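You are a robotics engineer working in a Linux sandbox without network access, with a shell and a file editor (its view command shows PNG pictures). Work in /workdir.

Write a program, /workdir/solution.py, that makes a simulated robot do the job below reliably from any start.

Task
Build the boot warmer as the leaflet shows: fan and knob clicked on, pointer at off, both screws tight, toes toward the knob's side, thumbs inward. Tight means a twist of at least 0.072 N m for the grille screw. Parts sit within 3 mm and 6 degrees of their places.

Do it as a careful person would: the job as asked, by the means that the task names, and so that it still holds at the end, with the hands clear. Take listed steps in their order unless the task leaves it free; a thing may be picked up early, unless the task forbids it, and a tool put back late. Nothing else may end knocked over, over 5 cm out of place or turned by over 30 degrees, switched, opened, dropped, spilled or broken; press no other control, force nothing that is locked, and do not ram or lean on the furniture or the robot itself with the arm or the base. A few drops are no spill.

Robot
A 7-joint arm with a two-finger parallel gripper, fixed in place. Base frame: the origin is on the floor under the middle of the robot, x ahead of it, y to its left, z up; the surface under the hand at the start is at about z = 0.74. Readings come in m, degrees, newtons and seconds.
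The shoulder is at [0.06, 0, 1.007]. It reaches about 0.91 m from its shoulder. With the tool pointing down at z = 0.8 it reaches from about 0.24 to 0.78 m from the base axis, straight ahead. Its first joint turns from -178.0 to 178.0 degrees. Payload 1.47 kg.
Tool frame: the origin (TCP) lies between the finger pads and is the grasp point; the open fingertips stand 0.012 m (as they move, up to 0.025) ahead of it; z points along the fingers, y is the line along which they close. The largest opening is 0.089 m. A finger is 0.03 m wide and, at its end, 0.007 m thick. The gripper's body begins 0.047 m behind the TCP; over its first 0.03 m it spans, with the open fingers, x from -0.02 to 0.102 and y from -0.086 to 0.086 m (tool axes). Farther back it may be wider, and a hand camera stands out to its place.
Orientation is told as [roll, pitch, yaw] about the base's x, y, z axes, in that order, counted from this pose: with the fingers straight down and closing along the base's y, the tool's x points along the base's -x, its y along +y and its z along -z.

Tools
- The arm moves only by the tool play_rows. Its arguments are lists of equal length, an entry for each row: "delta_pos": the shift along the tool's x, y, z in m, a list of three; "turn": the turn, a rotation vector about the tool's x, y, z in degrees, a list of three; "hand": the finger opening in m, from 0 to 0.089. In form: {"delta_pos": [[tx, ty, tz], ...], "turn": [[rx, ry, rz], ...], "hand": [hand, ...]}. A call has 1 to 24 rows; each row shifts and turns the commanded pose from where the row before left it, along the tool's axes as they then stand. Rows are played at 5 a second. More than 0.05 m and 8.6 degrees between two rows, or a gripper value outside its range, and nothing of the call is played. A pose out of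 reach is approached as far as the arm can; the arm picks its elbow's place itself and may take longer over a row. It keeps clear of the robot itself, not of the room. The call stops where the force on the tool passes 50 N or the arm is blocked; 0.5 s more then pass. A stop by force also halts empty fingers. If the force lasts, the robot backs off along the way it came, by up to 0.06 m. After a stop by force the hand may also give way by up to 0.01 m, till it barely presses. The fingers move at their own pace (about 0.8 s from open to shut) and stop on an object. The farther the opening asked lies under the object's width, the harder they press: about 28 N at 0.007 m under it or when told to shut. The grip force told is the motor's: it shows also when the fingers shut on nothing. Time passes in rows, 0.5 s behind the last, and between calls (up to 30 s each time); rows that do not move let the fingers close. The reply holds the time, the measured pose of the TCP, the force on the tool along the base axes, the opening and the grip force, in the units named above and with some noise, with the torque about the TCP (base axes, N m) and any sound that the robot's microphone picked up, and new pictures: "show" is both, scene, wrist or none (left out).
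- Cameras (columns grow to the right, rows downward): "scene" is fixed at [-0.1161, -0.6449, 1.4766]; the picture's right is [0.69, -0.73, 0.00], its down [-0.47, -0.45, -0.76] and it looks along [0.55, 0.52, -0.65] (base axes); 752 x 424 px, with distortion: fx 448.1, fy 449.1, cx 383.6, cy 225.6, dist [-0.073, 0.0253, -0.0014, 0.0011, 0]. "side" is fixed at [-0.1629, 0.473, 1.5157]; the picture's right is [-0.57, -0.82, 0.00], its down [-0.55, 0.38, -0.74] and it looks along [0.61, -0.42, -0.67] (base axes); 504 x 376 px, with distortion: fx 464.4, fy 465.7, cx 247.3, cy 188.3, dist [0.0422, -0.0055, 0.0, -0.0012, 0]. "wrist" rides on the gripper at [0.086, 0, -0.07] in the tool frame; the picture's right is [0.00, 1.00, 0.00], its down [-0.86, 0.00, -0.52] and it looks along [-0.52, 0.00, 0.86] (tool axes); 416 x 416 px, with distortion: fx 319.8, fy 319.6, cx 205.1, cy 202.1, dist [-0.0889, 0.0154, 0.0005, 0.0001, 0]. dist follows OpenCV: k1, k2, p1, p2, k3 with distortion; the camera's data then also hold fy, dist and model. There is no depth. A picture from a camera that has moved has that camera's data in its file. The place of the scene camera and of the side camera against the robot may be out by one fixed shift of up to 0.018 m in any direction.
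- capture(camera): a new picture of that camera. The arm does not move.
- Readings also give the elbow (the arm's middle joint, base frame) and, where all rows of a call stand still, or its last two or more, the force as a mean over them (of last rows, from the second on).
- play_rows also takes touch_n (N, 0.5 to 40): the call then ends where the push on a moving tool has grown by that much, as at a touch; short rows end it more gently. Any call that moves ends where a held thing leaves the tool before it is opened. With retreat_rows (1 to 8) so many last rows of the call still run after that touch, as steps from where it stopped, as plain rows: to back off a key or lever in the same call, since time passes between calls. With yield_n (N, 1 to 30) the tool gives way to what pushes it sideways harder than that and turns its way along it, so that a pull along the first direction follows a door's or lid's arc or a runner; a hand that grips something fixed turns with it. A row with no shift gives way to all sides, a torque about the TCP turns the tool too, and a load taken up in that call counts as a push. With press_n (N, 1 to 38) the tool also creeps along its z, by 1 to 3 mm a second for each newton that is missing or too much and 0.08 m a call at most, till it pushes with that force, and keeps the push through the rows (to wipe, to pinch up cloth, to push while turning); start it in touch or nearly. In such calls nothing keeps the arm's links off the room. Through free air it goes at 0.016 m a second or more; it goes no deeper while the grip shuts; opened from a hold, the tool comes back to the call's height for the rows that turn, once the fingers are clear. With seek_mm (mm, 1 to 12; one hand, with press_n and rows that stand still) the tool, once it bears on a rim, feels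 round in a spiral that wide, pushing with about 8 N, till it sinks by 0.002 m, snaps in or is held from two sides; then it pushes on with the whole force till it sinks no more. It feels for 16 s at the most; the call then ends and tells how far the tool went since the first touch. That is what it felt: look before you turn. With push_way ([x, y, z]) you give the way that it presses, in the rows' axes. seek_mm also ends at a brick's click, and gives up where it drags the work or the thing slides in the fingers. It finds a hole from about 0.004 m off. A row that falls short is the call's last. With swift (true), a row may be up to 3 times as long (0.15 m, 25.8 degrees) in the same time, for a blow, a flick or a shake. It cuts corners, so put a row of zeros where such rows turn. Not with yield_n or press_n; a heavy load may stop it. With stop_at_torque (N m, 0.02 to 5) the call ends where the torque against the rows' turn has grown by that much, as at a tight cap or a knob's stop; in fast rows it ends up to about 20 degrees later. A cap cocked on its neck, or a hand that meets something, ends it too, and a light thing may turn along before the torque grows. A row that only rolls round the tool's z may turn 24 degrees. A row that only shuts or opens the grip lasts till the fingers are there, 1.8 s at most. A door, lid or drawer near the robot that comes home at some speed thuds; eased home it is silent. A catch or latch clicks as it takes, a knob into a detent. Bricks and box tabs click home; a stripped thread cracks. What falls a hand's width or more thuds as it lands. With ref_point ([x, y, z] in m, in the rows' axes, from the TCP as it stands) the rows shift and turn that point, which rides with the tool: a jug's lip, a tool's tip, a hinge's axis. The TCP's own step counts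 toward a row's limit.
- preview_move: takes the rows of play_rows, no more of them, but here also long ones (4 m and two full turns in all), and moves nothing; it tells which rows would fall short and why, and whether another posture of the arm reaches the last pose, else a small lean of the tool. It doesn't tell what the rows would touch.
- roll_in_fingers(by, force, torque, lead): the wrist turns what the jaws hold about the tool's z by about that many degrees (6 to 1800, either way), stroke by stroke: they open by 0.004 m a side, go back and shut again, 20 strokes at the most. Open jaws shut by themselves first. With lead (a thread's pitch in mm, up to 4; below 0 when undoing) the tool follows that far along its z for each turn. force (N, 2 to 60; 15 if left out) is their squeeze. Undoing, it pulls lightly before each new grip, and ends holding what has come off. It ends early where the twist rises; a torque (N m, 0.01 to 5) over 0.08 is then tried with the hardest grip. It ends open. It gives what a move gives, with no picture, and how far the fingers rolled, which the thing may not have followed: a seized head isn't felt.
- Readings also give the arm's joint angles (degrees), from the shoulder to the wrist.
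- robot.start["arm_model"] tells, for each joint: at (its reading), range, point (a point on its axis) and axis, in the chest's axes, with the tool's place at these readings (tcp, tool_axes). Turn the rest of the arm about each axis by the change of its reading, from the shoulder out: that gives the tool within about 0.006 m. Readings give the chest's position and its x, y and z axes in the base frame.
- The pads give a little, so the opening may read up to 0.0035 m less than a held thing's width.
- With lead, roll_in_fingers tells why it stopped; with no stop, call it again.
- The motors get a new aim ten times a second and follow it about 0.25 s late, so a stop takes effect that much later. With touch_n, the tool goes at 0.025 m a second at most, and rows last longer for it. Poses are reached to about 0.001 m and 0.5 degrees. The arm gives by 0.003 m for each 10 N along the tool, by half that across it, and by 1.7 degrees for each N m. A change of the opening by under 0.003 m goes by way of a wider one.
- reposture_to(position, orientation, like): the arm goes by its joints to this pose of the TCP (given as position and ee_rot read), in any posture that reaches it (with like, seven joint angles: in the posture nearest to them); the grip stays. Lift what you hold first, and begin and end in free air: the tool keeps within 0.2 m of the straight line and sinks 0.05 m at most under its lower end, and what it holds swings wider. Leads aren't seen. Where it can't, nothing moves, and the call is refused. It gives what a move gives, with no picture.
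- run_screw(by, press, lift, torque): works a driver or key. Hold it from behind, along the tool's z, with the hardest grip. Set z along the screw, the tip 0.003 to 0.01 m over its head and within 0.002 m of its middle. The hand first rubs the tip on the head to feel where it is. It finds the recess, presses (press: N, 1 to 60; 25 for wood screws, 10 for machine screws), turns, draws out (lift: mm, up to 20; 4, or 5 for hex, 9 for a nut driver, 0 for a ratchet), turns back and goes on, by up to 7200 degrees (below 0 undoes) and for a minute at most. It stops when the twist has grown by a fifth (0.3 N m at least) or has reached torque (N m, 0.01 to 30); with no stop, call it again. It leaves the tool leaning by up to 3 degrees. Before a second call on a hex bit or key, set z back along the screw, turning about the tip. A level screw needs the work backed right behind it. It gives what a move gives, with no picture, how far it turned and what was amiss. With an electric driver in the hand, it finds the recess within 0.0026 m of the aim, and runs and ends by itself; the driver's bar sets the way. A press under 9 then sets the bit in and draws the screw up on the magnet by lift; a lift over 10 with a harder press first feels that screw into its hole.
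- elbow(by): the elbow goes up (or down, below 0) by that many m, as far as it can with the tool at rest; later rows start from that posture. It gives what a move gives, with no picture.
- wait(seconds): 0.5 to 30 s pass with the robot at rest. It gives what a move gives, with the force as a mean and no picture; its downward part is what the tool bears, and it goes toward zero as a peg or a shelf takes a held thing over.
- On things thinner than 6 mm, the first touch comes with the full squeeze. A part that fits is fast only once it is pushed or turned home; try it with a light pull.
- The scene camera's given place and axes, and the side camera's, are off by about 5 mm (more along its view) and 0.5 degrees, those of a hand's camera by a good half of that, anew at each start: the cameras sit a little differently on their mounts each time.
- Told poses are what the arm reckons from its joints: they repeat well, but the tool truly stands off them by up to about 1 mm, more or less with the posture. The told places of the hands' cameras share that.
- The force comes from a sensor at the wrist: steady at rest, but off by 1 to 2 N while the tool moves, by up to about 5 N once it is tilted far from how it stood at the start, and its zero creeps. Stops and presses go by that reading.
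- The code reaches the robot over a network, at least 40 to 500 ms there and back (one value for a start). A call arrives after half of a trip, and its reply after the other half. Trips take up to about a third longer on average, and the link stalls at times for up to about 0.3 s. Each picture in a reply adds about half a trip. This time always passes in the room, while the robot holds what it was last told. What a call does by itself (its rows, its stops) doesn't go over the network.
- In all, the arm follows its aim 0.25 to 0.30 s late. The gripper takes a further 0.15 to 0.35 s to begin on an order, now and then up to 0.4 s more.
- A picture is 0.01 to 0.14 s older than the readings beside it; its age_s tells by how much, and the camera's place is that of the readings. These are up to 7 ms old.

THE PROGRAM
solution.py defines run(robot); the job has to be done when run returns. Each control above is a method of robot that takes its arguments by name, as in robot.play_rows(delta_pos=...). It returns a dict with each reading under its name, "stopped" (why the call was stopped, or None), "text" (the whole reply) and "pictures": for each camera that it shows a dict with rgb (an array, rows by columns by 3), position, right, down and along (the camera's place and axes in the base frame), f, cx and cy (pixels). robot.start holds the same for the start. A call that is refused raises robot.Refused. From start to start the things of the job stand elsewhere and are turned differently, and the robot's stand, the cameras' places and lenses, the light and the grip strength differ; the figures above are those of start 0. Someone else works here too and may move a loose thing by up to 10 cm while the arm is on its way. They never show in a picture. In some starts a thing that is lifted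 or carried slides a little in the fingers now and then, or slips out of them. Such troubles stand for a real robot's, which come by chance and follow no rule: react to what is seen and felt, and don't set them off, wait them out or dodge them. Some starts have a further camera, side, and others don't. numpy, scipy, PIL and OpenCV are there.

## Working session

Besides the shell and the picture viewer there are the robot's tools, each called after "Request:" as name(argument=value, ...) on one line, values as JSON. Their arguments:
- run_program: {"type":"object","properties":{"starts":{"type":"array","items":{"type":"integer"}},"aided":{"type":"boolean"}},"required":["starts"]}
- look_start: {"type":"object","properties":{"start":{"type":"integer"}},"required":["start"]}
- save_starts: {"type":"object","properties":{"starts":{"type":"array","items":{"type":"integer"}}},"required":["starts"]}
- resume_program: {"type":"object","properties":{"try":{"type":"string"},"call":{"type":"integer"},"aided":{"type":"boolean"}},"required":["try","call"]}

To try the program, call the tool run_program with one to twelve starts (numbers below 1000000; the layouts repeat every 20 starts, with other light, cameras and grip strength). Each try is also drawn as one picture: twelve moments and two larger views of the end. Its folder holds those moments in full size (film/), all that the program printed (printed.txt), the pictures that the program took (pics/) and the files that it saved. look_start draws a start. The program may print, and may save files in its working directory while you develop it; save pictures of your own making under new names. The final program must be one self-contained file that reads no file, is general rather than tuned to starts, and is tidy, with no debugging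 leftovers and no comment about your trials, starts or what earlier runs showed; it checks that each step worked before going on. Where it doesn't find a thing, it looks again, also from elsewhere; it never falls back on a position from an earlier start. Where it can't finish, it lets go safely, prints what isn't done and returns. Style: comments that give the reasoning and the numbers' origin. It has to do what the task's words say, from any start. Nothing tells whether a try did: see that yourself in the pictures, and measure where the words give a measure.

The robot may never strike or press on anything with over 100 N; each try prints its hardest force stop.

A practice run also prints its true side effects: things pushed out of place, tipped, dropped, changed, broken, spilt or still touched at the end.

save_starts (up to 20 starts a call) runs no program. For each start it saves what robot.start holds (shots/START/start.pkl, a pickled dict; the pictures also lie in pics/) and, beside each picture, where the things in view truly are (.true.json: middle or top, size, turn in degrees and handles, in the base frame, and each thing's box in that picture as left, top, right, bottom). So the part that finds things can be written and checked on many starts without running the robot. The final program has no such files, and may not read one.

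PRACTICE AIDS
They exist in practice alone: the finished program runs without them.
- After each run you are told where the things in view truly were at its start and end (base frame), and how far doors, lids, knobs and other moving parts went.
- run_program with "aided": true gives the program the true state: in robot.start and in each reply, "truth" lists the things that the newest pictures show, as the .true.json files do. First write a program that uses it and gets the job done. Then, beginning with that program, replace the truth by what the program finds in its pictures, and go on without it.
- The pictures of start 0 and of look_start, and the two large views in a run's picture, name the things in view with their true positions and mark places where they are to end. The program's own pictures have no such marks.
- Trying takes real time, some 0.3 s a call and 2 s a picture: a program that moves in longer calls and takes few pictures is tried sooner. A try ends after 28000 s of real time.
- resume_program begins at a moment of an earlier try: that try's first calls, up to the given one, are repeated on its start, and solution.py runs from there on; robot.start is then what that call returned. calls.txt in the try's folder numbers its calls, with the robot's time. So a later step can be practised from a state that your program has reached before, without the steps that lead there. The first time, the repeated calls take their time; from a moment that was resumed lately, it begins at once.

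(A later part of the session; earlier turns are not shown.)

View /workdir/v/a.png

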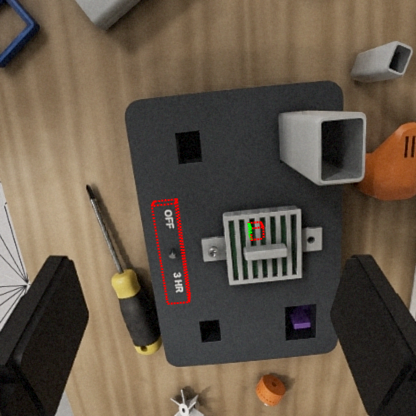

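```bash
cd /workdir && ls && wc -l src/*.py && cat src/e_find.py
```

```text
C.sh
L.sh
__pycache__
bcal.py
build.py
camlib.py
cstat.py
devlib.py
devtail.py
drvlib.py
ed.py
lib.py
m1.py
m2.py
m3.py
m4.py
mfit.py
mont.py
ov.py
pics
res.py
runs
shots
sl.sh
solution.py
src
start0
t1.py
t2.py
t3.py
t4.py
t5.py
t6.py
t7.py
t8.py
t9.py
v
x_drop.py
x_drv.py
x_log.py
x_res.py
   158 src/a_geom.py
    56 src/b0_hand.py
   307 src/c_edges.py
   136 src/d_parts.py
   421 src/e_find.py
   158 src/f_arm.py
   316 src/g_plan.py
    31 src/h_steps.py
   343 src/i_handling.py
   439 src/j_job.py
  2365 total
# ---------------------------------------------------------------- finding things

CELL = 5 * MM
CUBE = np.array(list(itertools.product((-1, 1), repeat=3)))
CHART = np.stack(np.meshgrid(np.arange(-0.5, 1.1, CELL), np.arange(-1.0, 1.1, CELL)), -1)  # a plan of the room's near part


def chart(pictures, z, colour):
    """How a colour shows on the level z in plan: its mean and its best over the pictures that see each cell."""
    points = np.dstack([CHART, np.full(CHART.shape[:2], z)])
    total, count, best = np.zeros((3,) + CHART.shape[:2], np.float32)
    for picture in pictures:
        pixels = picture.project(points)
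        ahead = unit(points - picture.eye) @ picture.frame[:3, 2] > 0.65
        seen = ahead * (picture.sample(picture.clear, pixels) > 0)
        value = seen * picture.sample(picture.likeness(colour), pixels)
        total, count, best = total + value, count + seen, np.maximum(best, value)
    return np.where(count > 0, total / np.maximum(count, 1), 0.5), np.where(count > 0, best, 0.5)


def best_match(probes, yaws, allowed):
    """The level pose at which sets of probe points (plan, points) read most from their plans, and the mean reading."""
    best = (-np.inf, None)
    for yaw in yaws:
        total = 0
        for plan, points in probes:
            cells = np.round(carry(spin(yaw), points)[:, :2] / CELL).astype(int)
            half = np.abs(cells).max()
            kernel = np.zeros((2 * half + 1,) * 2, np.float32)
            np.add.at(kernel, (cells[:, 1] + half, cells[:, 0] + half), 1 / len(cells) / len(probes))
            total = total + cv2.filter2D(plan.astype(np.float32), -1, kernel)
        cell = np.unravel_index(np.argmax(total * allowed), allowed.shape)
        if total[cell] > best[0]:
            best = (total[cell], spin(yaw, [*CHART[cell], TABLE]))
    return best[::-1]


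def around(outline, spacing=CELL):
    return along_edges(Mark(outline).ends, spacing)[0]


def sight_base(pictures):
    """The base's rough pose, but for a half turn: a dark oblong with wood all round. Also how well that fits, up to 1."""
    top = np.vstack([around(oblong(270 - inset, 180 - inset, 0)) for inset in (20, 50, 110)])
    probes = [(chart(pictures, TABLE + DECK, "dark")[0], top),
              (chart(pictures, TABLE + DECK, "wood")[1], around(oblong(300, 210, 0)))]
    frame, match = best_match(probes, range(0, 180, 4), np.linalg.norm(CHART, axis=2) < 0.85)
    return shifted(frame, DECK * UP), match


def find_base(pictures, others=()):
    """The base's pose from the hand's pictures; the sockets tell which way round it stands."""
    rough = sight_base(pictures)[0]
    return max((fit(BASE.shape, rough @ spin(turn), pictures, reaches=(10, 6, 4, 3, 2), others=others) for turn in (0, 180)),
               key=lambda found: found[1])


def find_leaflet(pictures, base):
    """The leaflet's pose: a leaning oblong that hides the wood, somewhere behind the base."""
    across = np.linspace(-0.2, 0.2, 60)
    probes = [(chart(pictures, TABLE, "wood")[1], np.array([[x, -0.012, 0] for x in across]))]
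    for height in (0.01, 0.06, 0.12):
        wood = chart(pictures, TABLE + height, "wood")[0]
        probes += [(1 - wood, np.array([[x, height * LEAN, 0] for x in across])),
                   (wood, np.array([[x, height * LEAN, 0] for x in (-0.23, -0.22, 0.22, 0.23)]))]
    outward = unit(base[:2, 3])
    behind = (CHART - base[:2, 3]) @ outward
    frame, _ = best_match(probes, heading(outward) - 90 + np.arange(-40, 41, 2), (behind > 0.1) & (behind < 0.45))
    return fit(LEAFLET.shape, frame, pictures, reaches=(6, 4, 3, 2))


def calibrate(stations, wide, base):
    """Where the hand camera truly sits against its told place, and the base's pose.

    At each station the tool has turned on the spot over the base, which shows where its axis runs. The fingers
    tell the rest; they stand out sharply where the wide pictures, with their changing ground, are laid over each other.
    """
    fingers = Picture(dict(wide[0].data, rgb=np.uint8(np.percentile([picture.rgb for picture in wide], 70, axis=0))))
    outline, views = OpenFingers(np.mean([picture.opening for picture in wide])), sum(stations, [])
    # The unknowns: the camera's shift and turn, the base's move, and the arm's own error at each station.
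    # They are expected within 3 mm and 0.3 degrees, freely, and within 0.5 mm; so much costs as much as 2 pixels.
    spread = np.array([3 * MM] * 3 + [0.005] * 3 + [1.0] * 3 + [0.5 * MM] * 3 * len(stations))
    values = np.zeros(len(spread))

    def place(values):
        mount = nudged(np.eye(4), values[:6])
        fingers.frame = CAMERA @ mount
        for station, error in zip(stations, values[9:].reshape(-1, 3)):
            for picture in station:
                picture.frame = shifted(picture.told @ mount, error)
        return mount, nudged(base, values[6:9] @ LEVEL)

    for reach in (14, 10, 8, 6, 4, 3, 2, 2):
        placed = place(values)[1]
        edges = [Edges(picture, BASE.shape, placed, reach) for picture in views]
        own = Edges(fingers, outline, np.eye(4), 1.5 * reach - 1)

        def misses(step):
            moved = place(values + step)[1]
            return np.concatenate([e.misses(moved) for e in edges] + [own.misses(np.eye(4)), 0.1 * (values + step) / spread])

        weights = np.concatenate([e.weights for e in edges] + [3 * own.weights, np.full(len(spread), 400)])
        values = values + robust_step(misses, weights, len(values), max(0.4, reach / 5), 1 / spread ** 2)
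    return place(values)


class Thing:
    def __init__(self, kind, frame, score=1.0):
        self.kind, self.frame, self.score = kind, frame, score
        self.fitted = False  # whether it has been built in

    @property
    def middle(self):
        return carry(self.frame, self.kind.shape.middle)

    @property
    def lean(self):
        """By how many degrees it is off standing on its foot."""
        angle = angle_between(self.frame[:3, 2], UP)
        return min(angle, 180 - angle) if self.kind.reversible else angle

    @property
    def fallen(self):
        return self.lean > 3


def stamp(picture, kind, frame):
    """A thing drawn small: the corner of its patch in the picture, where it shows its colour, and a ring round it."""
    pixels = [picture.project(carry(frame, solid.corners)) for solid in kind.shape.solids]
    corner = np.floor(np.vstack(pixels).min(0)).astype(int) - 5
    size = np.ceil(np.vstack(pixels).max(0)).astype(int) + 6 - corner
    patch = np.zeros(size[::-1], np.uint8)
    eye = carry(inverse(frame), picture.eye)
    outlines = [(outline, 2 if index in kind.tinted else 1) for index, outline in enumerate(pixels)]
    outlines += [(picture.project(carry(frame, mark.ends[:, 0])), 1) for mark in kind.shape.marks
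                 if (eye[2] - mark.ends[0, 0, 2]) * mark.facing > 0]
    for outline, value in outlines:
        cv2.fillConvexPoly(patch, cv2.convexHull(((outline - corner) * 8).round().astype(np.int32)), value, shift=3)
    return corner, patch == 2, (cv2.dilate(patch, np.ones((9, 9), np.uint8)) > 0) & (patch == 0)


def window(image, corner, shape, outside):
    """A patch of an image, which may reach over its border."""
    shift = np.float32([[1, 0, -corner[0]], [0, 1, -corner[1]]])
    return cv2.warpAffine(image, shift, tuple(map(int, shape[::-1])), flags=cv2.INTER_NEAREST, borderValue=outside)


def colour_match(kind, frame, pictures, open_masks):
    """How much of a thing's outline its colour fills, less how much of the ring round it, where the masks are open."""
    sums = np.zeros(4)
    for picture, mask in zip(pictures, open_masks):
        corner, inside, ring = stamp(picture, kind, frame)
        value = window(picture.likeness(kind.colour), corner, inside.shape, 0)
        counted = window(mask, corner, inside.shape, 0) > 0
        sums += [value[inside & counted].sum(), (inside & counted).sum(), value[ring & counted].sum(), (ring & counted).sum()]
        sums[1] += 0.15 * (inside & ~counted).sum()  # what is hidden is poor evidence
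    return sums[0] / max(sums[1], 1) - sums[2] / max(sums[3], 1)


def guesses(picture, mask, kind, rests, level):
    """Rough poses of a kind in one picture: its drawing, at every turn, is slid over each patch of its colour."""
    value = np.where(mask > 0, picture.likeness(kind.colour), 0.3).astype(np.float32)
    patches = cv2.morphologyEx(np.uint8(value > 0.5), cv2.MORPH_CLOSE, np.ones((3, 3), np.uint8))
    _, _, stats, centres = cv2.connectedComponentsWithStats(patches)
    found = []
    for (left, top, width, height, area), centre in zip(stats[1:], centres[1:]):
        for rest in rests if area >= 5 else ():
            tinted = np.vstack([kind.shape.solids[index].corners for index in kind.tinted[:1 if kind is DRIVER else None]])
            anchor = (tinted.min(0) + tinted.max(0)) / 2
            z = level + carry(rest, anchor)[2]
            spot = picture.on_level(centre, z)[0]
            if np.linalg.norm(spot - picture.eye) > 0.7:
                continue
            upright = rest[2, 2] > 0.99
            period = 360 / kind.turns if upright and kind.turns else 1 if upright else 360
            peaks = []
            for yaw in np.arange(0, period, 12):
                turned = spin(yaw) @ rest
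                frame = shifted(turned, spot - carry(turned, anchor))
                corner, inside, ring = stamp(picture, kind, frame)
                if not 0.2 * inside.sum() < area < 5 * inside.sum() + 60:
                    if yaw == 0 and not 0.1 * inside.sum() < area < 10 * inside.sum() + 60:
                        break
                    continue
                play = np.array([width, height]) // 2 + 3
                scores = cv2.matchTemplate(window(value, corner - play, np.add(inside.shape, 2 * play[::-1]), 0.3),
                                           np.float32(inside / inside.sum() - ring / ring.sum()), cv2.TM_CCORR)
                _, score, _, at = cv2.minMaxLoc(scores)
                peaks.append((score, yaw, shifted(frame, picture.on_level(centre + at - play, z)[0] - spot)))
            kept = []
            for score, yaw, frame in sorted(peaks, key=lambda peak: -peak[0]):
                if score > 0.2 and len(kept) < 2 and all(abs(wrap(yaw - other, period)) > 0.24 * period for other in kept):
                    kept.append(yaw)
                    found.append((score, frame))
    return found


class Bench:
    """What is known to stand on the bench."""

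    def __init__(self, base, leaflet, pictures):
        self.base, self.leaflet, self.things = Thing(BASE, base), Thing(LEAFLET, leaflet), []
        # The bench top is the hull of the wood that adjoins the base.
        mean, best = chart(pictures, TABLE, "wood")
        self.bare = best > 0.6
        _, labels = cv2.connectedComponents(cv2.morphologyEx(np.uint8(self.bare), cv2.MORPH_OPEN, np.ones((3, 3), np.uint8)))
        near = np.bincount(labels[np.linalg.norm(CHART - base[:2, 3], axis=2) < 0.3])
        cells = CHART[np.isin(labels, 1 + np.flatnonzero(near[1:] > 100)) & (mean > 0.55)]
        self.top = Solid([[x, y, z] for x, y in cells[ConvexHull(cells).vertices] for z in (TABLE - 1, TABLE + 1)])

    def all(self, but=()):
        return [thing for thing in [self.base, self.leaflet] + self.things if thing not in but]

    def shapes(self, but=()):
        return [(thing.kind.shape, thing.frame) for thing in self.all(but)]

    def of(self, kind):
        return [thing for thing in self.things if thing.kind is kind]

    def unexplained(self, picture, but=(), more=()):
        """1 where a picture shows the bench top and no known thing."""
        if "bench" not in picture.cache:
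            grid = np.dstack(np.meshgrid(*[np.arange(1.5, size, 4) for size in picture.size]))
            over = self.top.distance(picture.on_level(grid, TABLE + 0.005)).reshape(grid.shape[:2]) < -0.005
            picture.cache["bench"] = cv2.resize(np.uint8(over), None, fx=4, fy=4)[:picture.size[1], :picture.size[0]]
        known = np.zeros_like(picture.clear)
        for shape, frame in self.shapes(but) + list(more):
            for solid in shape.solids:
                picture.paint(known, carry(frame, solid.corners))
        return picture.clear & picture.cache["bench"] & (1 - cv2.dilate(known, np.ones((5, 5), np.uint8)))

    def judge(self, kind, frame, pictures, masks, but=(), reaches=(5, 3, 2), freedom=LEVEL):
        """A rough pose refined in the pictures that show it, as a thing with a score up to 1."""
        if freedom is LEVEL and kind.turns == 0 and abs(frame[2, 2]) > 0.99:
            freedom = LEVEL[:2]
        pictures, masks = showing(kind, frame, pictures, masks)
        if not pictures:
            return Thing(kind, frame, 0.0)
        frame, share = fit(kind.shape, frame, pictures, freedom, reaches, self.shapes(but))
        # Grey sides can take on the wood's tint, so a long outline that fits very well makes up for the colour.
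        colour = max(colour_match(kind, frame, pictures, masks), 0 if kind is SCREW else share - 0.33, 0)
        return Thing(kind, frame, np.sqrt(share * colour))

    def in_view(self, thing, picture):
        """The share of a thing that a picture can show, and a mask of the pixels that tell about it."""
        points = carry(thing.frame, thing.kind.shape.skin[::3])
        seen, harmless = picture.shows(points), [thing]
        for other in self.all(but=[thing]):
            hidden, back = np.zeros(len(points), bool), inverse(other.frame)
            if picture.overlap(thing.kind.shape, thing.frame, other.kind.shape, other.frame):
                for solid in other.kind.shape.solids:
                    hidden |= solid.hides(carry(back, picture.eye), carry(back, points), -MM)
            seen &= ~hidden
            if other.kind is BLOCK or (hidden.mean() < 0.1 and other.kind.colour != thing.kind.colour):
                harmless.append(other)
        return seen.mean(), self.unexplained(picture, harmless)

    def review(self, picture, target=None):
        """Brings the loose things that a close picture shows up to date, and forgets those that have gone.

        Gives the forgotten ones. The target must be borne out, or it is forgotten too.
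        """
        gone = []
        for thing in [thing for thing in self.things if not thing.fitted]:
            if thing is not target and np.linalg.norm(thing.middle - picture.eye) > 0.36:
                continue
            share, mask = self.in_view(thing, picture)
            if share < 0.75 and thing is not target:
                continue
            # One edge is easily taken for the next, and some parts look nearly the same from behind.
            starts = [shifted(thing.frame, 4 * MM * spin(way)[:3, 0]) for way in range(0, 360, 90)]
            starts += [turned(thing, 180)] * (thing.kind in (GLOVE, KNOB) and not thing.fallen)
            again = self.judge(thing.kind, thing.frame, [picture], [mask], [thing], reaches=(8, 5, 3, 2))
            for start in starts if thing is target or again.score < 0.4 else ():
                again = max(again, self.judge(thing.kind, start, [picture], [mask], [thing], reaches=(8, 5, 3, 2)),
                            key=lambda found: found.score)
            if again.score > 0.4:
                thing.frame, thing.score = again.frame, again.score
            elif thing is target or again.score < 0.15:
                gone.append(thing)
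        self.things = [thing for thing in self.things if thing not in gone]
        return gone

    def move_base(self, frame):
        for thing in self.things:
            if thing.fitted:
                thing.frame = frame @ inverse(self.base.frame) @ thing.frame
        self.base.frame = frame

    def over_base(self, point):
        return BASE.shape.distance(carry(inverse(self.base.frame), point) * [1, 1, 0] - MM * UP) < 0

    def strays(self):
        """The loose things that have come to lie on the base."""
        return [thing for thing in self.things if not thing.fitted and self.over_base(thing.middle)]

    def missing(self):
        return [kind for kind in LOOSE_KINDS if len(self.of(kind)) < kind.count]

    def clashes(self, thing, but=(), depth=4 * MM):
        """Whether a thing would be out of the arm's reach, off the bench or in it, or inside another."""
        points = carry(thing.frame, np.vstack([thing.kind.shape.corners, thing.kind.shape.middle]))
        if np.linalg.norm(thing.middle - SHOULDER) > 0.96 or self.top.distance(thing.middle) > 0 or points[:, 2].min() < TABLE - depth:
            return True
        return any(other.kind.body.distance(carry(inverse(other.frame), points)).min() < -depth
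                   or other.kind is thing.kind and np.linalg.norm(thing.middle - other.middle) < 8 * MM
                   for other in self.all(but) if {other.kind, thing.kind} != {BLOCK, SCREW})

    def holes(self, kind):
        """Guesses for a screw in the wooden block, where too little of it shows to find it by its outline."""
        return [(1.0, holder.frame @ pose([x * MM, 0, IN_BLOCK])) for holder in self.of(BLOCK) for x in (-20, 20) if kind is SCREW]

    def search(self, pictures, kinds):
        """Adds what the pictures show of missing things as they are laid out."""
        for kind in kinds:
            masks = [self.unexplained(picture, self.of(BLOCK) * (kind is SCREW)) for picture in pictures]
            rough = [guess for picture, mask in zip(pictures, masks) for guess in guesses(picture, mask, kind, kind.stands, TABLE)]
            found = [self.judge(kind, frame, pictures, masks) for frame in distinct(kind, rough + self.holes(kind), 16)]
            for thing in sorted(found, key=lambda thing: -thing.score):
                if thing.score > 0.4 and len(self.of(kind)) < kind.count and not self.clashes(thing):
                    self.things.append(thing)

    def sightings(self, kind, pictures, near=None):
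        """How a fallen thing may lie, on the bench, on the base or on other things, the likeliest first; and the masks used.

        near is the thing as far as it is known; without it the whole of each picture is searched.
        """
        def is_unlike(other):
            # The driver's shaft and the fringe round blue look grey, and nearly everything has specks like a screw.
            if kind is SCREW or kind.colour == "grey" and other.kind in (DRIVER, COLLAR):
                return other.kind in (BASE, BLOCK)
            return other.kind.colour != kind.colour and other.kind is not LEAFLET

        but, rough = [near] * bool(near), self.holes(kind)
        masks = [self.unexplained(picture, but + list(filter(is_unlike, self.all())), [(FITTINGS, self.base.frame)] * (kind is SCREW))
                 for picture in pictures]
        for picture, mask in zip(pictures, masks):
            deck = picture.covered(carry(self.base.frame, BASE.shape.corners))
            picture.discount_grey(deck)
            if near:
                mask = mask & picture.covered(near.middle + (kind.shape.radius + 0.015) * CUBE)
            for level, part in [(TABLE, mask), (TABLE + DECK, mask & deck)]:
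                for _, frame in sorted(guesses(picture, part, kind, kind.stands + kind.falls, level), key=lambda guess: -guess[0])[:100]:
                    ray = picture.eye - carry(frame, kind.shape.middle)
                    for lifted in [shifted(frame, ray * height * MM / ray[2]) for height in (0, 8, 16)]:
                        if (level > TABLE) == self.over_base(carry(lifted, kind.shape.middle)):
                            rough.append((colour_match(kind, lifted, *showing(kind, lifted, pictures, masks)), lifted))
        found = [self.judge(kind, frame, pictures, masks, but, (8, 5, 3, 2)) for frame in distinct(kind, rough, 60)]
        found = [thing for thing in found if not self.clashes(thing, but, 9 * MM)
                 and (not near or np.linalg.norm(thing.middle - near.middle) < 2 * kind.shape.radius + 0.02)]
        return sorted(found, key=lambda thing: -thing.score), masks

    def examine(self, thing, pictures):
        """Finds from close pictures how a thing lies. The likelier a pose, the more often it is shaken and fitted again."""
        kind, but, dice = thing.kind, [thing], np.random.default_rng(0)
        found, masks = self.sightings(kind, pictures, thing)
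        found.append(self.judge(kind, thing.frame, pictures, masks, but, (8, 5, 3, 2)))
        for count, shakes, spread in [(30, 1, 0), (6, 8, 1), (2, 8, 0.5)]:
            for frame in distinct(kind, [(other.score, other.frame) for other in found], count):
                for shake in spread * dice.normal(size=(shakes, 6)) * np.repeat([2.5 * MM, 0.15], 3):
                    start = nudged(frame @ pose(kind.shape.middle), shake) @ pose(-kind.shape.middle)
                    found.append(self.judge(kind, start, pictures, masks, but, (8, 5, 3, 2, 2), FREE))
            found = [other for other in found if not self.clashes(other, but)]
        for frame in distinct(kind, [(other.score, other.frame) for other in found], 4):
            found += [self.judge(kind, flat, pictures, masks, but) for flat in laid_flat(kind, frame, 12, 3.5 * MM)]
        # It is taken to rest flat unless it fits clearly better when it leans; a screw's few edges fit in many ways.
        bonus = 0.35 if kind is SCREW else 0.13
        best = max(found, key=lambda other: other.score * (1 + bonus * bool(laid_flat(kind, other.frame, 0.1, 0.1 * MM))),
                   default=Thing(kind, thing.frame, 0.0))
        thing.frame, thing.score = best.frame, best.score


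def laid_flat(kind, frame, turn, shift):
    """The poses near a pose in which a thing rests on bench or base, with its middle over the face it lies on."""
    shape, flats = kind.shape, []
    for down in shape.hull.planes[shape.hull.planes[:, :3] @ frame[2, :3] < -np.cos(np.radians(turn)), :3]:
        axes = Rotation.align_vectors([-UP], [frame[:3, :3] @ down])[0].as_matrix() @ frame[:3, :3]
        corners, middle = (shape.corners - shape.middle) @ axes.T / MM, carry(frame, shape.middle)
        feet = cv2.convexHull(np.float32(corners[corners[:, 2] < corners[:, 2].min() + 0.5, :2]))
        for level in TABLE + np.array([0, DECK] + [IN_BLOCK] * (kind is SCREW and down[2] < -0.99)):
            height = level - corners[:, 2].min() * MM
            if abs(height - middle[2]) < shift and cv2.pointPolygonTest(feet, (0, 0), True) > -1:
                flats.append(pose([*middle[:2], height] - axes @ shape.middle, axes))
    return flats[:3]


def showing(kind, frame, pictures, masks):
    """The four nearest of the pictures that show a thing, and their masks."""
    used = [index for index, picture in enumerate(pictures) if picture.shows(carry(frame, kind.shape.skin[::3])).mean() > 0.5]
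    used = sorted(used, key=lambda index: np.linalg.norm(pictures[index].eye - frame[:3, 3]))[:4]
    return [pictures[index] for index in used], [masks[index] for index in used]


def distinct(kind, scored, count):
    """The best so many of some (score, pose), without those that are much like a better one."""
    kept = []
    for _, frame in sorted(scored, key=lambda entry: -entry[0]):
        if len(kept) < count and not any(alike(kind, frame, other) for other in kept):
            kept.append(frame)
    return kept


def turned(thing, by):
    """A thing's pose, turned about the upright through its middle."""
    return spin(by, thing.middle) @ pose(-thing.middle) @ thing.frame


@functools.cache
def twins(kind):
    """The poses, in its own frame, in which a thing looks the same."""
    turns = [spin(turn) for turn in np.arange(0, 360, 360 / (kind.turns or 12))]
    over = pose(2 * kind.shape.middle[2] * UP, rotation([180, 0, 0]))
    return turns + [turn @ over for turn in turns] * kind.reversible


def alike(kind, one, other, shift=4 * MM, turn=15):
    """Whether two poses of a thing are much the same."""
    if np.linalg.norm(carry(one, kind.shape.middle) - carry(other, kind.shape.middle)) > shift:
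        return False
    between = (inverse(one) @ other)[:3, :3]
    return max(np.sum(twin[:3, :3] * between) for twin in twins(kind)) > 1 + 2 * np.cos(np.radians(turn))
```

```bash
cd /workdir && cat src/g_plan.py
```

```text
# ---------------------------------------------------------------- room, grasps and paths

FAR = 0.03  # more room than this makes no difference
SQUEEZE = 9 * MM  # asked this far under a thing's width, the fingers press their hardest


class Space:
    """The bench top and some things as obstacles."""

    def __init__(self, things):
        solids = [(solid, thing.frame) for thing in things for solid in thing.kind.body.solids]
        self.planes = [solid.planes @ inverse(frame) for solid, frame in solids]
        corners = [carry(frame, solid.corners) for solid, frame in solids]
        self.low, self.high = np.array([c.min(0) for c in corners]), np.array([c.max(0) for c in corners])

    def room(self, points, extra=0.0):
        """The least room that points have, when each needs some extra."""
        least, columns = min(FAR, points[:, 2].min() - extra - TABLE), np.ascontiguousarray(points.T)
        margin = max(least, 0) + extra
        for index in np.flatnonzero(np.all((self.low - margin < columns.max(1)) & (self.high + margin > columns.min(1)), 1)):
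            near = np.all((columns > self.low[index, :, None] - margin) & (columns < self.high[index, :, None] + margin), 0)
            if near.any():
                planes = self.planes[index]
                least = min(least, (planes[:, :3] @ columns[:, near] + planes[:, 3:]).max(0).min() - extra)
        return least

    def hand_room(self, tool, opening):
        return min(self.room(carry(tool, points), extra) for points, extra in hand_points(round(opening / MM)))


class Grasp:
    """A way to hold a thing: hold is the thing's pose in the tool frame. Where the fingertips have to come nearer
    to the bench than can be told by sight, the last of the way down, feel, is gone by touch."""

    def __init__(self, width, hold, cost, feel=0.0):
        self.width, self.hold, self.cost, self.feel = width, hold, cost, feel
        self.gap = 6 * MM  # between each pad and the thing as the hand comes down

    def tool(self, frame):
        return frame @ inverse(self.hold)

    @property
    def opening(self):
        return min(self.width + 2 * self.gap, WIDE_OPEN)


def grasps(kind, frame, floor, firm):
    """Families of grasps on a thing where it rests, the best first. A family shares the tool's direction.

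    floor is the least height over the thing's foot that the fingers may come to, or None.
    """
    families, heights = [], carry(frame, kind.shape.corners)[:, 2]
    feel = 2 * MM * (np.ptp(heights) < 10 * MM)
    sideways, deep = (grid.ravel() for grid in np.meshgrid(np.arange(-12, 12.1, 1.5) * MM, np.arange(-51, 51.1, 1.5) * MM))
    for grip, side in itertools.product(kind.grips, (1, -1)):
        closing = side * frame[:3, :3] @ grip.axis
        if abs(closing[2]) > 0.55 or (firm and not grip.firm):
            continue
        steepest = unit(-UP + closing * closing[2])
        centre, tip = grip.face.mean(0), tip_depth(grip.width)
        for tilt in (0, 15, -15, 25, -25, 35, -35, 45, -45, 55, -55) + (63, -63) * (not firm):
            axes = frame[:3, :3].T @ np.stack([np.cross(closing, steepest), closing, steepest], 1) @ rotation([0, tilt, 0])
            face, skin = (grip.face - centre) @ axes, (kind.shape.skin - centre) @ axes
            # Each choice sets the middle of the fingertips' ends sideways and deep from the middle of the face.
            ends = np.stack([sideways, 0 * deep, deep], 1)
            corners = np.array([[x, y * (grip.width / 2 + 0.013), 0] for x in (-PAD_HALF_WIDTH, PAD_HALF_WIDTH) for y in (-1, 1)])
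            lowest = centre + (ends[:, None] + corners) @ axes.T
            clearance = carry(frame, lowest)[..., 2].min(1) - heights.min() + feel
            usable = (clearance > 2.4 * MM) & (lowest[..., 2].min(1) > (-1 if floor is None else floor))
            ends, clearance = ends[usable], clearance[usable]
            across, short = face[:, 0] - ends[:, :1], ends[:, 2:] - face[:, 2]
            touched = (np.abs(across) < PAD_HALF_WIDTH - MM) & (short > 0) & (short < PAD_LENGTH - 4 * MM)
            full = min(1, 2 * PAD_HALF_WIDTH / grip.size[0]) * min(1, 0.036 / grip.size[1])
            cover = np.minimum(touched.mean(1) / full, 1)
            ends, clearance, touched, cover = (values[cover > (0.25 if firm else 0.15)] for values in (ends, clearance, touched, cover))
            patch = touched @ face / touched.sum(1, keepdims=True)
            margin = np.minimum(PAD_HALF_WIDTH - np.abs(patch[:, 0] - ends[:, 0]), ends[:, 2] - patch[:, 2])
            patch = centre + patch @ axes.T
            # Best is much of the pads on the faces, over the thing's axis, low down, and with the tool upright.
            cost = (grip.cost + abs(tilt) / 12 + ramp(abs(tilt), 50, 63) + 4 * (1 - cover) + np.linalg.norm((patch - centre)[:, :2], axis=1) / 0.005
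                    + np.abs(ends[:, 0]) / 0.02 + patch[:, 2] / 0.05 + 0.15 * np.maximum(ends[:, 2] - face[:, 2].max(), 0) / MM
                    + ramp(clearance, 5 * MM, 2 * MM) + 6 * ramp(margin, 3 * MM, 0.5 * MM) * (not firm))
            # The thing must miss the palm. Between the fingers it has less room behind the pads, where the links
            # lean inward to 13 mm from the middle.
            proud, inward = np.abs(skin[:, 1]) > grip.width / 2 + 1.2 * MM, np.abs(skin[:, 1]) > 12 * MM
            deepest = np.where(proud, -2 * MM, np.where(inward, PAD_LENGTH + 8 * MM, tip - PALM - 4 * MM))
            family, kept = [], np.full((1, 3), np.inf)
            for index in [index for index in np.argsort(cost) if firm or margin[index] > 1.5 * MM]:
                end = ends[index]
                between = np.abs(skin[:, 0] - end[0]) < np.where(proud, PAD_HALF_WIDTH + 2 * MM, 0.025)
                if np.abs(kept - end).sum(1).min() > (2 + len(family) / 4) * MM and not np.any(between & (end[2] - skin[:, 2] > deepest)):
                    kept = np.vstack([kept, end])
                    family.append(Grasp(grip.width, inverse(pose(centre + axes @ (end - tip * UP), axes)), cost[index], feel))
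                    if len(family) == 16:
                        break
            families += [family] if family else []
    return sorted(families, key=lambda family: family[0].cost)


def backed(tool, by):
    return tool @ pose(-by * UP)


def raised(tool, by):
    return shifted(tool, by * UP)


def tilt_of(tool):
    return angle_between(tool[:3, 2], -UP)


# A way to take a thing to a goal. It is let go short of the goal by so much; skew is how far the hand is turned
# from square to the thing, which the closing fingers then turn to themselves.
Transfer = collections.namedtuple("Transfer", "cost thing grasp goal short skew", defaults=(None, None, None, 0.0, 0.0))
NO_WAY = Transfer(np.inf)
LOOK = 0.085  # the last look at a thing is from this far behind the grasp


class Planner:
    """Chooses grasps and paths that keep the hand, the arm and what it holds clear of the things on the bench."""

    def __init__(self, chain, bench):
        self.chain, self.bench = chain, bench
        self.tried = []  # the tool's poses in the grasps that this step has tried so far

    def reach_cost(self, tools, space):
        """How awkward the arm is in a run of poses; infinite if it cannot take them in one posture, or has no room."""
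        solved = []
        for tool in tools:
            joints = self.chain.solve(tool, solved[-1] if solved else None)
            if joints is None or space.room(self.chain.links(joints), 0.06) < 0.005:
                return np.inf
            solved.append(joints)
        return max(map(strain, solved)) if np.ptp(solved, axis=0).max() < 70 else np.inf

    @staticmethod
    def pick_room(grasp, frame, space, spare=0.0):
        """The hand's room on its way in and up. Sets the grasp's gap to share the room between both sides of the fingers."""
        tool, best = raised(grasp.tool(frame), grasp.feel), (-np.inf, 0)
        for gap in np.array([6, 4.5, 3]) * MM + spare:
            least = space.hand_room(tool, min(grasp.width + 2 * gap, WIDE_OPEN))
            if least > best[0] + 0.5 * MM:
                best = (least, gap)
            if least > 2.3 * MM or least < -2 * MM:
                break
        least, grasp.gap = best
        for way in [backed(tool, by) for by in (0.015, 0.035, 0.06, LOOK)] + [raised(tool, by) for by in (0.02, 0.05)]:
            if least > 0:
                least = min(least, space.hand_room(way, grasp.opening))
        return least

    @staticmethod
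    def lowest(grasp, goal, slack, space):
        """How far above a goal a held thing must be let go for the hand to have room, and that room."""
        tool, opening, short = grasp.tool(goal), grasp.width + 6 * MM, 0.0
        while (least := space.hand_room(raised(tool, short), opening)) < 1.2 * MM and short + 1.2 * MM - least < slack:
            short += max(1.5 * MM - least, MM)
        for by in (0.02, 0.045, 0.08):
            if least > 0:
                least = min(least, space.hand_room(raised(tool, short + by), opening))
        return short, least

    def transfer(self, thing, goals, slack=0.0, floor=None, firm=True, ignore=(), skew=0.0, best=NO_WAY):
        """The best way to take a thing to one of the goals, if it beats the best so far."""
        space, frame = Space(self.bench.all(but=(thing, *ignore))), turned(thing, skew)
        for family in grasps(thing.kind, frame, floor, firm):
            # No way is free of all faults, so what could be better by less than a sixth is not worked out.
            if family[0].cost >= 0.85 * best.cost:
                break
            tool = family[0].tool(frame)
            ends = [(goal, family[0].tool(goal)) for goal in goals]
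            ends = [(goal, end, tilt_of(end) / 15 + 1.5 * ramp(tilt_of(end), 50, 65) + abs(skew) / 5) for goal, end in ends
                    if tilt_of(end) < (56 if firm else 66) and carry(end, HULL)[:, 2].min() + slack > TABLE - 0.015]
            ends = [entry for entry in ends if family[0].cost + entry[2] < 0.85 * best.cost]
            pick_cost = self.reach_cost([tool, backed(tool, LOOK), raised(tool, 0.05)], space) if ends else np.inf
            pick_cost += 1.5 * sum(length < 0.025 and angle < 20 for length, angle in (gap_between(tool, old) for old in self.tried))
            for goal, end, cost in ends if pick_cost < np.inf else ():
                if family[0].cost + cost + pick_cost >= 0.85 * best.cost or space.hand_room(raised(end, slack), 0) < -0.025:
                    continue
                cost += pick_cost + self.reach_cost([end, raised(end, 0.1)], space)
                for grasp in family:
                    if grasp.cost + cost >= 0.85 * best.cost:
                        break
                    short, place_room = self.lowest(grasp, goal, slack, space)
                    if place_room > MM and (least := self.pick_room(grasp, frame, space, 0.4 * MM * abs(skew))) > 1.5 * MM:
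                        total = (grasp.cost + cost + short / 0.02 + ramp(place_room, 2.4 * MM, MM)
                                 + 2 * ramp(least, 2.4 * MM, 1.5 * MM) + ramp(grasp.gap, 6 * MM, 3 * MM))
                        if total < best.cost:
                            best = Transfer(total, thing, grasp, goal, short, skew)
        return best

    def to_seat(self, thing, seat, ignore=(), best=NO_WAY):
        return self.transfer(thing, seat.goals(self.bench.base.frame), seat.slack, seat.floor, ignore=ignore, best=best)

    def free_spots(self, thing, keep_free):
        """Places in easy reach where the bench was seen bare and there is most room, the best first."""
        cells = CHART[::2, ::2][cv2.erode(np.uint8(self.bench.bare), np.ones((9, 9), np.uint8))[::2, ::2] > 0]
        points = np.c_[cells, np.full(len(cells), TABLE + 5 * MM)]
        reach = np.linalg.norm(cells - SHOULDER[:2], axis=1)
        points, reach = points[(reach > 0.3) & (reach < 0.7)], reach[(reach > 0.3) & (reach < 0.7)]
        clear = np.min([other.kind.body.distance(carry(inverse(other.frame), points))
                        for other in self.bench.all(but=[thing]) + keep_free] + [-self.bench.top.distance(points)], 0)
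        merit, spots = np.minimum(clear, 0.09) - 0.15 * np.abs(reach - 0.48) - 0.02 * np.linalg.norm(points - thing.middle, axis=1), []
        for index in np.argsort(-merit):
            if clear[index] > thing.kind.shape.radius / 2 + 0.025 and all(np.linalg.norm(points[index] - spot) > 0.07 for spot in spots):
                spots.append(points[index])
                if len(spots) == 3:
                    break
        return spots

    @staticmethod
    def put_down(thing, attitudes, spot):
        """A thing's poses when it touches the bench at a spot in one of some attitudes, turned any way."""
        shape, frames = thing.kind.shape, []
        for attitude, yaw in itertools.product(attitudes, range(0, 360, 30)):
            axes = rotation([0, 0, azimuth(spot) + yaw]) @ attitude
            frames.append(pose([*(spot - axes @ shape.middle)[:2], TABLE - (shape.corners @ axes[2]).min()], axes))
        return frames

    def to_upright(self, thing, spots, ignore=()):
        """A way to stand a fallen thing at one of some spots, or so nearly that it settles on its foot.

        The hand can turn it by about 110 degrees, so a thing that is upside down may have to be laid on its side first.
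        """
        kind = thing.kind
        ends = [np.eye(3)] + [rotation([180, 0, 0])] * kind.reversible
        level_axes = [grip.axis for grip in kind.grips if abs(thing.frame[2, :3] @ grip.axis) < 0.55]
        for lean in [*range(0, kind.settles + 1, 15)] + [75, 90] * bool(thing.lean > 115) if level_axes else ():
            leans = np.unique(np.round([side * lean * axis for axis in level_axes for side in (1, -1)], 6) + 0.0, axis=0)
            attitudes = [rotation(vector) @ end for vector in leans for end in ends]
            for spot, skew in itertools.product(spots, (0, 12, -12)):
                goals = self.put_down(thing, attitudes, spot)
                way = self.transfer(thing, goals, 6 * MM * (lean > 60), firm=False, ignore=ignore, skew=skew)
                if way.grasp:
                    return way
        return NO_WAY

    def to_bench(self, thing, spots, onward=None, ignore=()):
        """A way to one of some spots, where the thing rests as it does now. onward(stand-in) tells what it would cost
        to go on from there."""
        for spot, skew in itertools.product(spots, (0, 12, -12, 24, -24)):
            left = self.put_down(thing, [thing.frame[:3, :3]], spot)
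            while left and (way := self.transfer(thing, left, firm=False, ignore=ignore, skew=skew)).grasp:
                if onward is None or onward(Thing(thing.kind, way.goal)) < np.inf:
                    return way
                left = [goal for goal in left if goal is not way.goal]
        return NO_WAY

    def to_drag(self, thing):
        """Two poses of the shut fingers on a thing's top, between which they draw it to where it has more room; or None."""
        others, body = self.bench.all(but=[thing]), carry(thing.frame, thing.kind.shape.skin)
        space, top = Space(others), body[body[:, 2] > body[:, 2].max() - 1.5 * MM].mean(0) + tip_depth(0) * UP

        def room_after(step):
            return min(other.kind.body.distance(carry(inverse(other.frame), body + share * step + 3 * MM * UP)).min() + 0.02 * (1 - share)
                       for other in others for share in (0.3, 1)) - 0.1 * abs(np.linalg.norm((top + step - SHOULDER)[:2]) - 0.48)

        for step in sorted((0.04 * spin(way)[:3, 0] for way in range(0, 360, 30)), key=room_after)[:-4:-1]:
            for turn in (0, 180, 90, -90):
                tools = [pose(top + share * step, tool_axes(heading(step) + turn)) for share in (0.15, 1.15)]
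                if min(space.hand_room(tool, 0) for tool in tools) > MM and self.reach_cost(tools, space) < np.inf:
                    return tools
        return None

    def has_room(self, space, tool, joints, opening, load, margin):
        """Whether hand, arm and load (points in the tool frame, or None) keep a margin from everything."""
        return (space.hand_room(tool, opening) > margin and (load is None or space.room(carry(tool, load)) > margin)
                and (joints is None or space.room(self.chain.links(joints), 0.06) > 0))

    def line_is_free(self, space, start, end, opening, load):
        """Whether a straight move away from a tight place has room; the farther on, the more it needs."""
        length, angle = gap_between(start, end)
        return all(self.has_room(space, blend(start, end, share), None, opening, load, min(share * length - 0.02, MM))
                   for share in np.linspace(0, 1, 2 + int(length / 0.015 + angle / 6))[1:])

    def aloft(self, tool, opening, load, joints=None, extra=0.0):
        """Poses above a pose, with their joint angles, that can be reached from it in a straight line; the nearest first.

        In them the hand and its load are above the tallest loose part, wherever that may have been put meanwhile.
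        """
        space, own = Space(self.bench.all()), self.chain.solve(tool) if joints is None else joints
        points = np.vstack([points for points, _ in hand_points(round(opening / MM))] + ([] if load is None else [load]))
        needed = max(TABLE + 0.13 + extra - carry(tool, points)[:, 2].min(), 0)
        inward = unit((SHOULDER - tool[:3, 3]) * [1, 1, 0])
        for rise in needed + np.array([0, 0.05, 0.1, 0.17]):
            # Backing along the fingers keeps the place in the camera's view.
            ways = [backed(tool, -rise / tool[2, 2])] if load is None and tilt_of(tool) < 47 else []
            for above in ways + [shifted(tool, rise * UP + pull * inward) for pull in (0, 0.03, 0.07, 0.12, 0.2)]:
                solved = self.chain.solve(above, own)
                if solved is not None and (own is None or np.abs(solved - own).max() < 80) \
                        and self.has_room(space, above, solved, opening, load, 0.016) \
                        and self.line_is_free(space, tool, above, opening, load):
                    yield above, solved
                    break

    def routes(self, joints, goal, opening, load, extra):
        """Lists of (pose, joints) that lead by the joints to above a goal: straight over, or by poses near the robot."""
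        space, start = Space(self.bench.all()), self.chain.forward(joints)[0]

        def is_free(stops):
            angles = [joints] + [stop[1] for stop in stops]
            between = [one + share * (other - one) for one, other in zip(angles, angles[1:])
                       for share in np.linspace(0, 1, 3 + int(np.abs(other - one).max() / 4))[1:-1]]
            return all(self.has_room(space, self.chain.forward(at)[0], at, opening, load, 0.012) for at in between)

        def near_robot(facing):
            via = pose(SHOULDER + spin(facing)[:3, 0] * 0.42 + 0.1 * UP, tool_axes(facing))
            return via, self.chain.solve(via)

        first, last, ends = azimuth(start[:3, 3]), azimuth(goal[:3, 3]), []
        for end in self.aloft(goal, opening, load, extra=extra):
            ends.append(end)
            if is_free([end]):
                yield [end]
        for vias in ([near_robot((first + last) / 2)], [near_robot(first), near_robot(last)]):
            yield from (vias + [end] for end in ends if is_free(vias + [end]))
```

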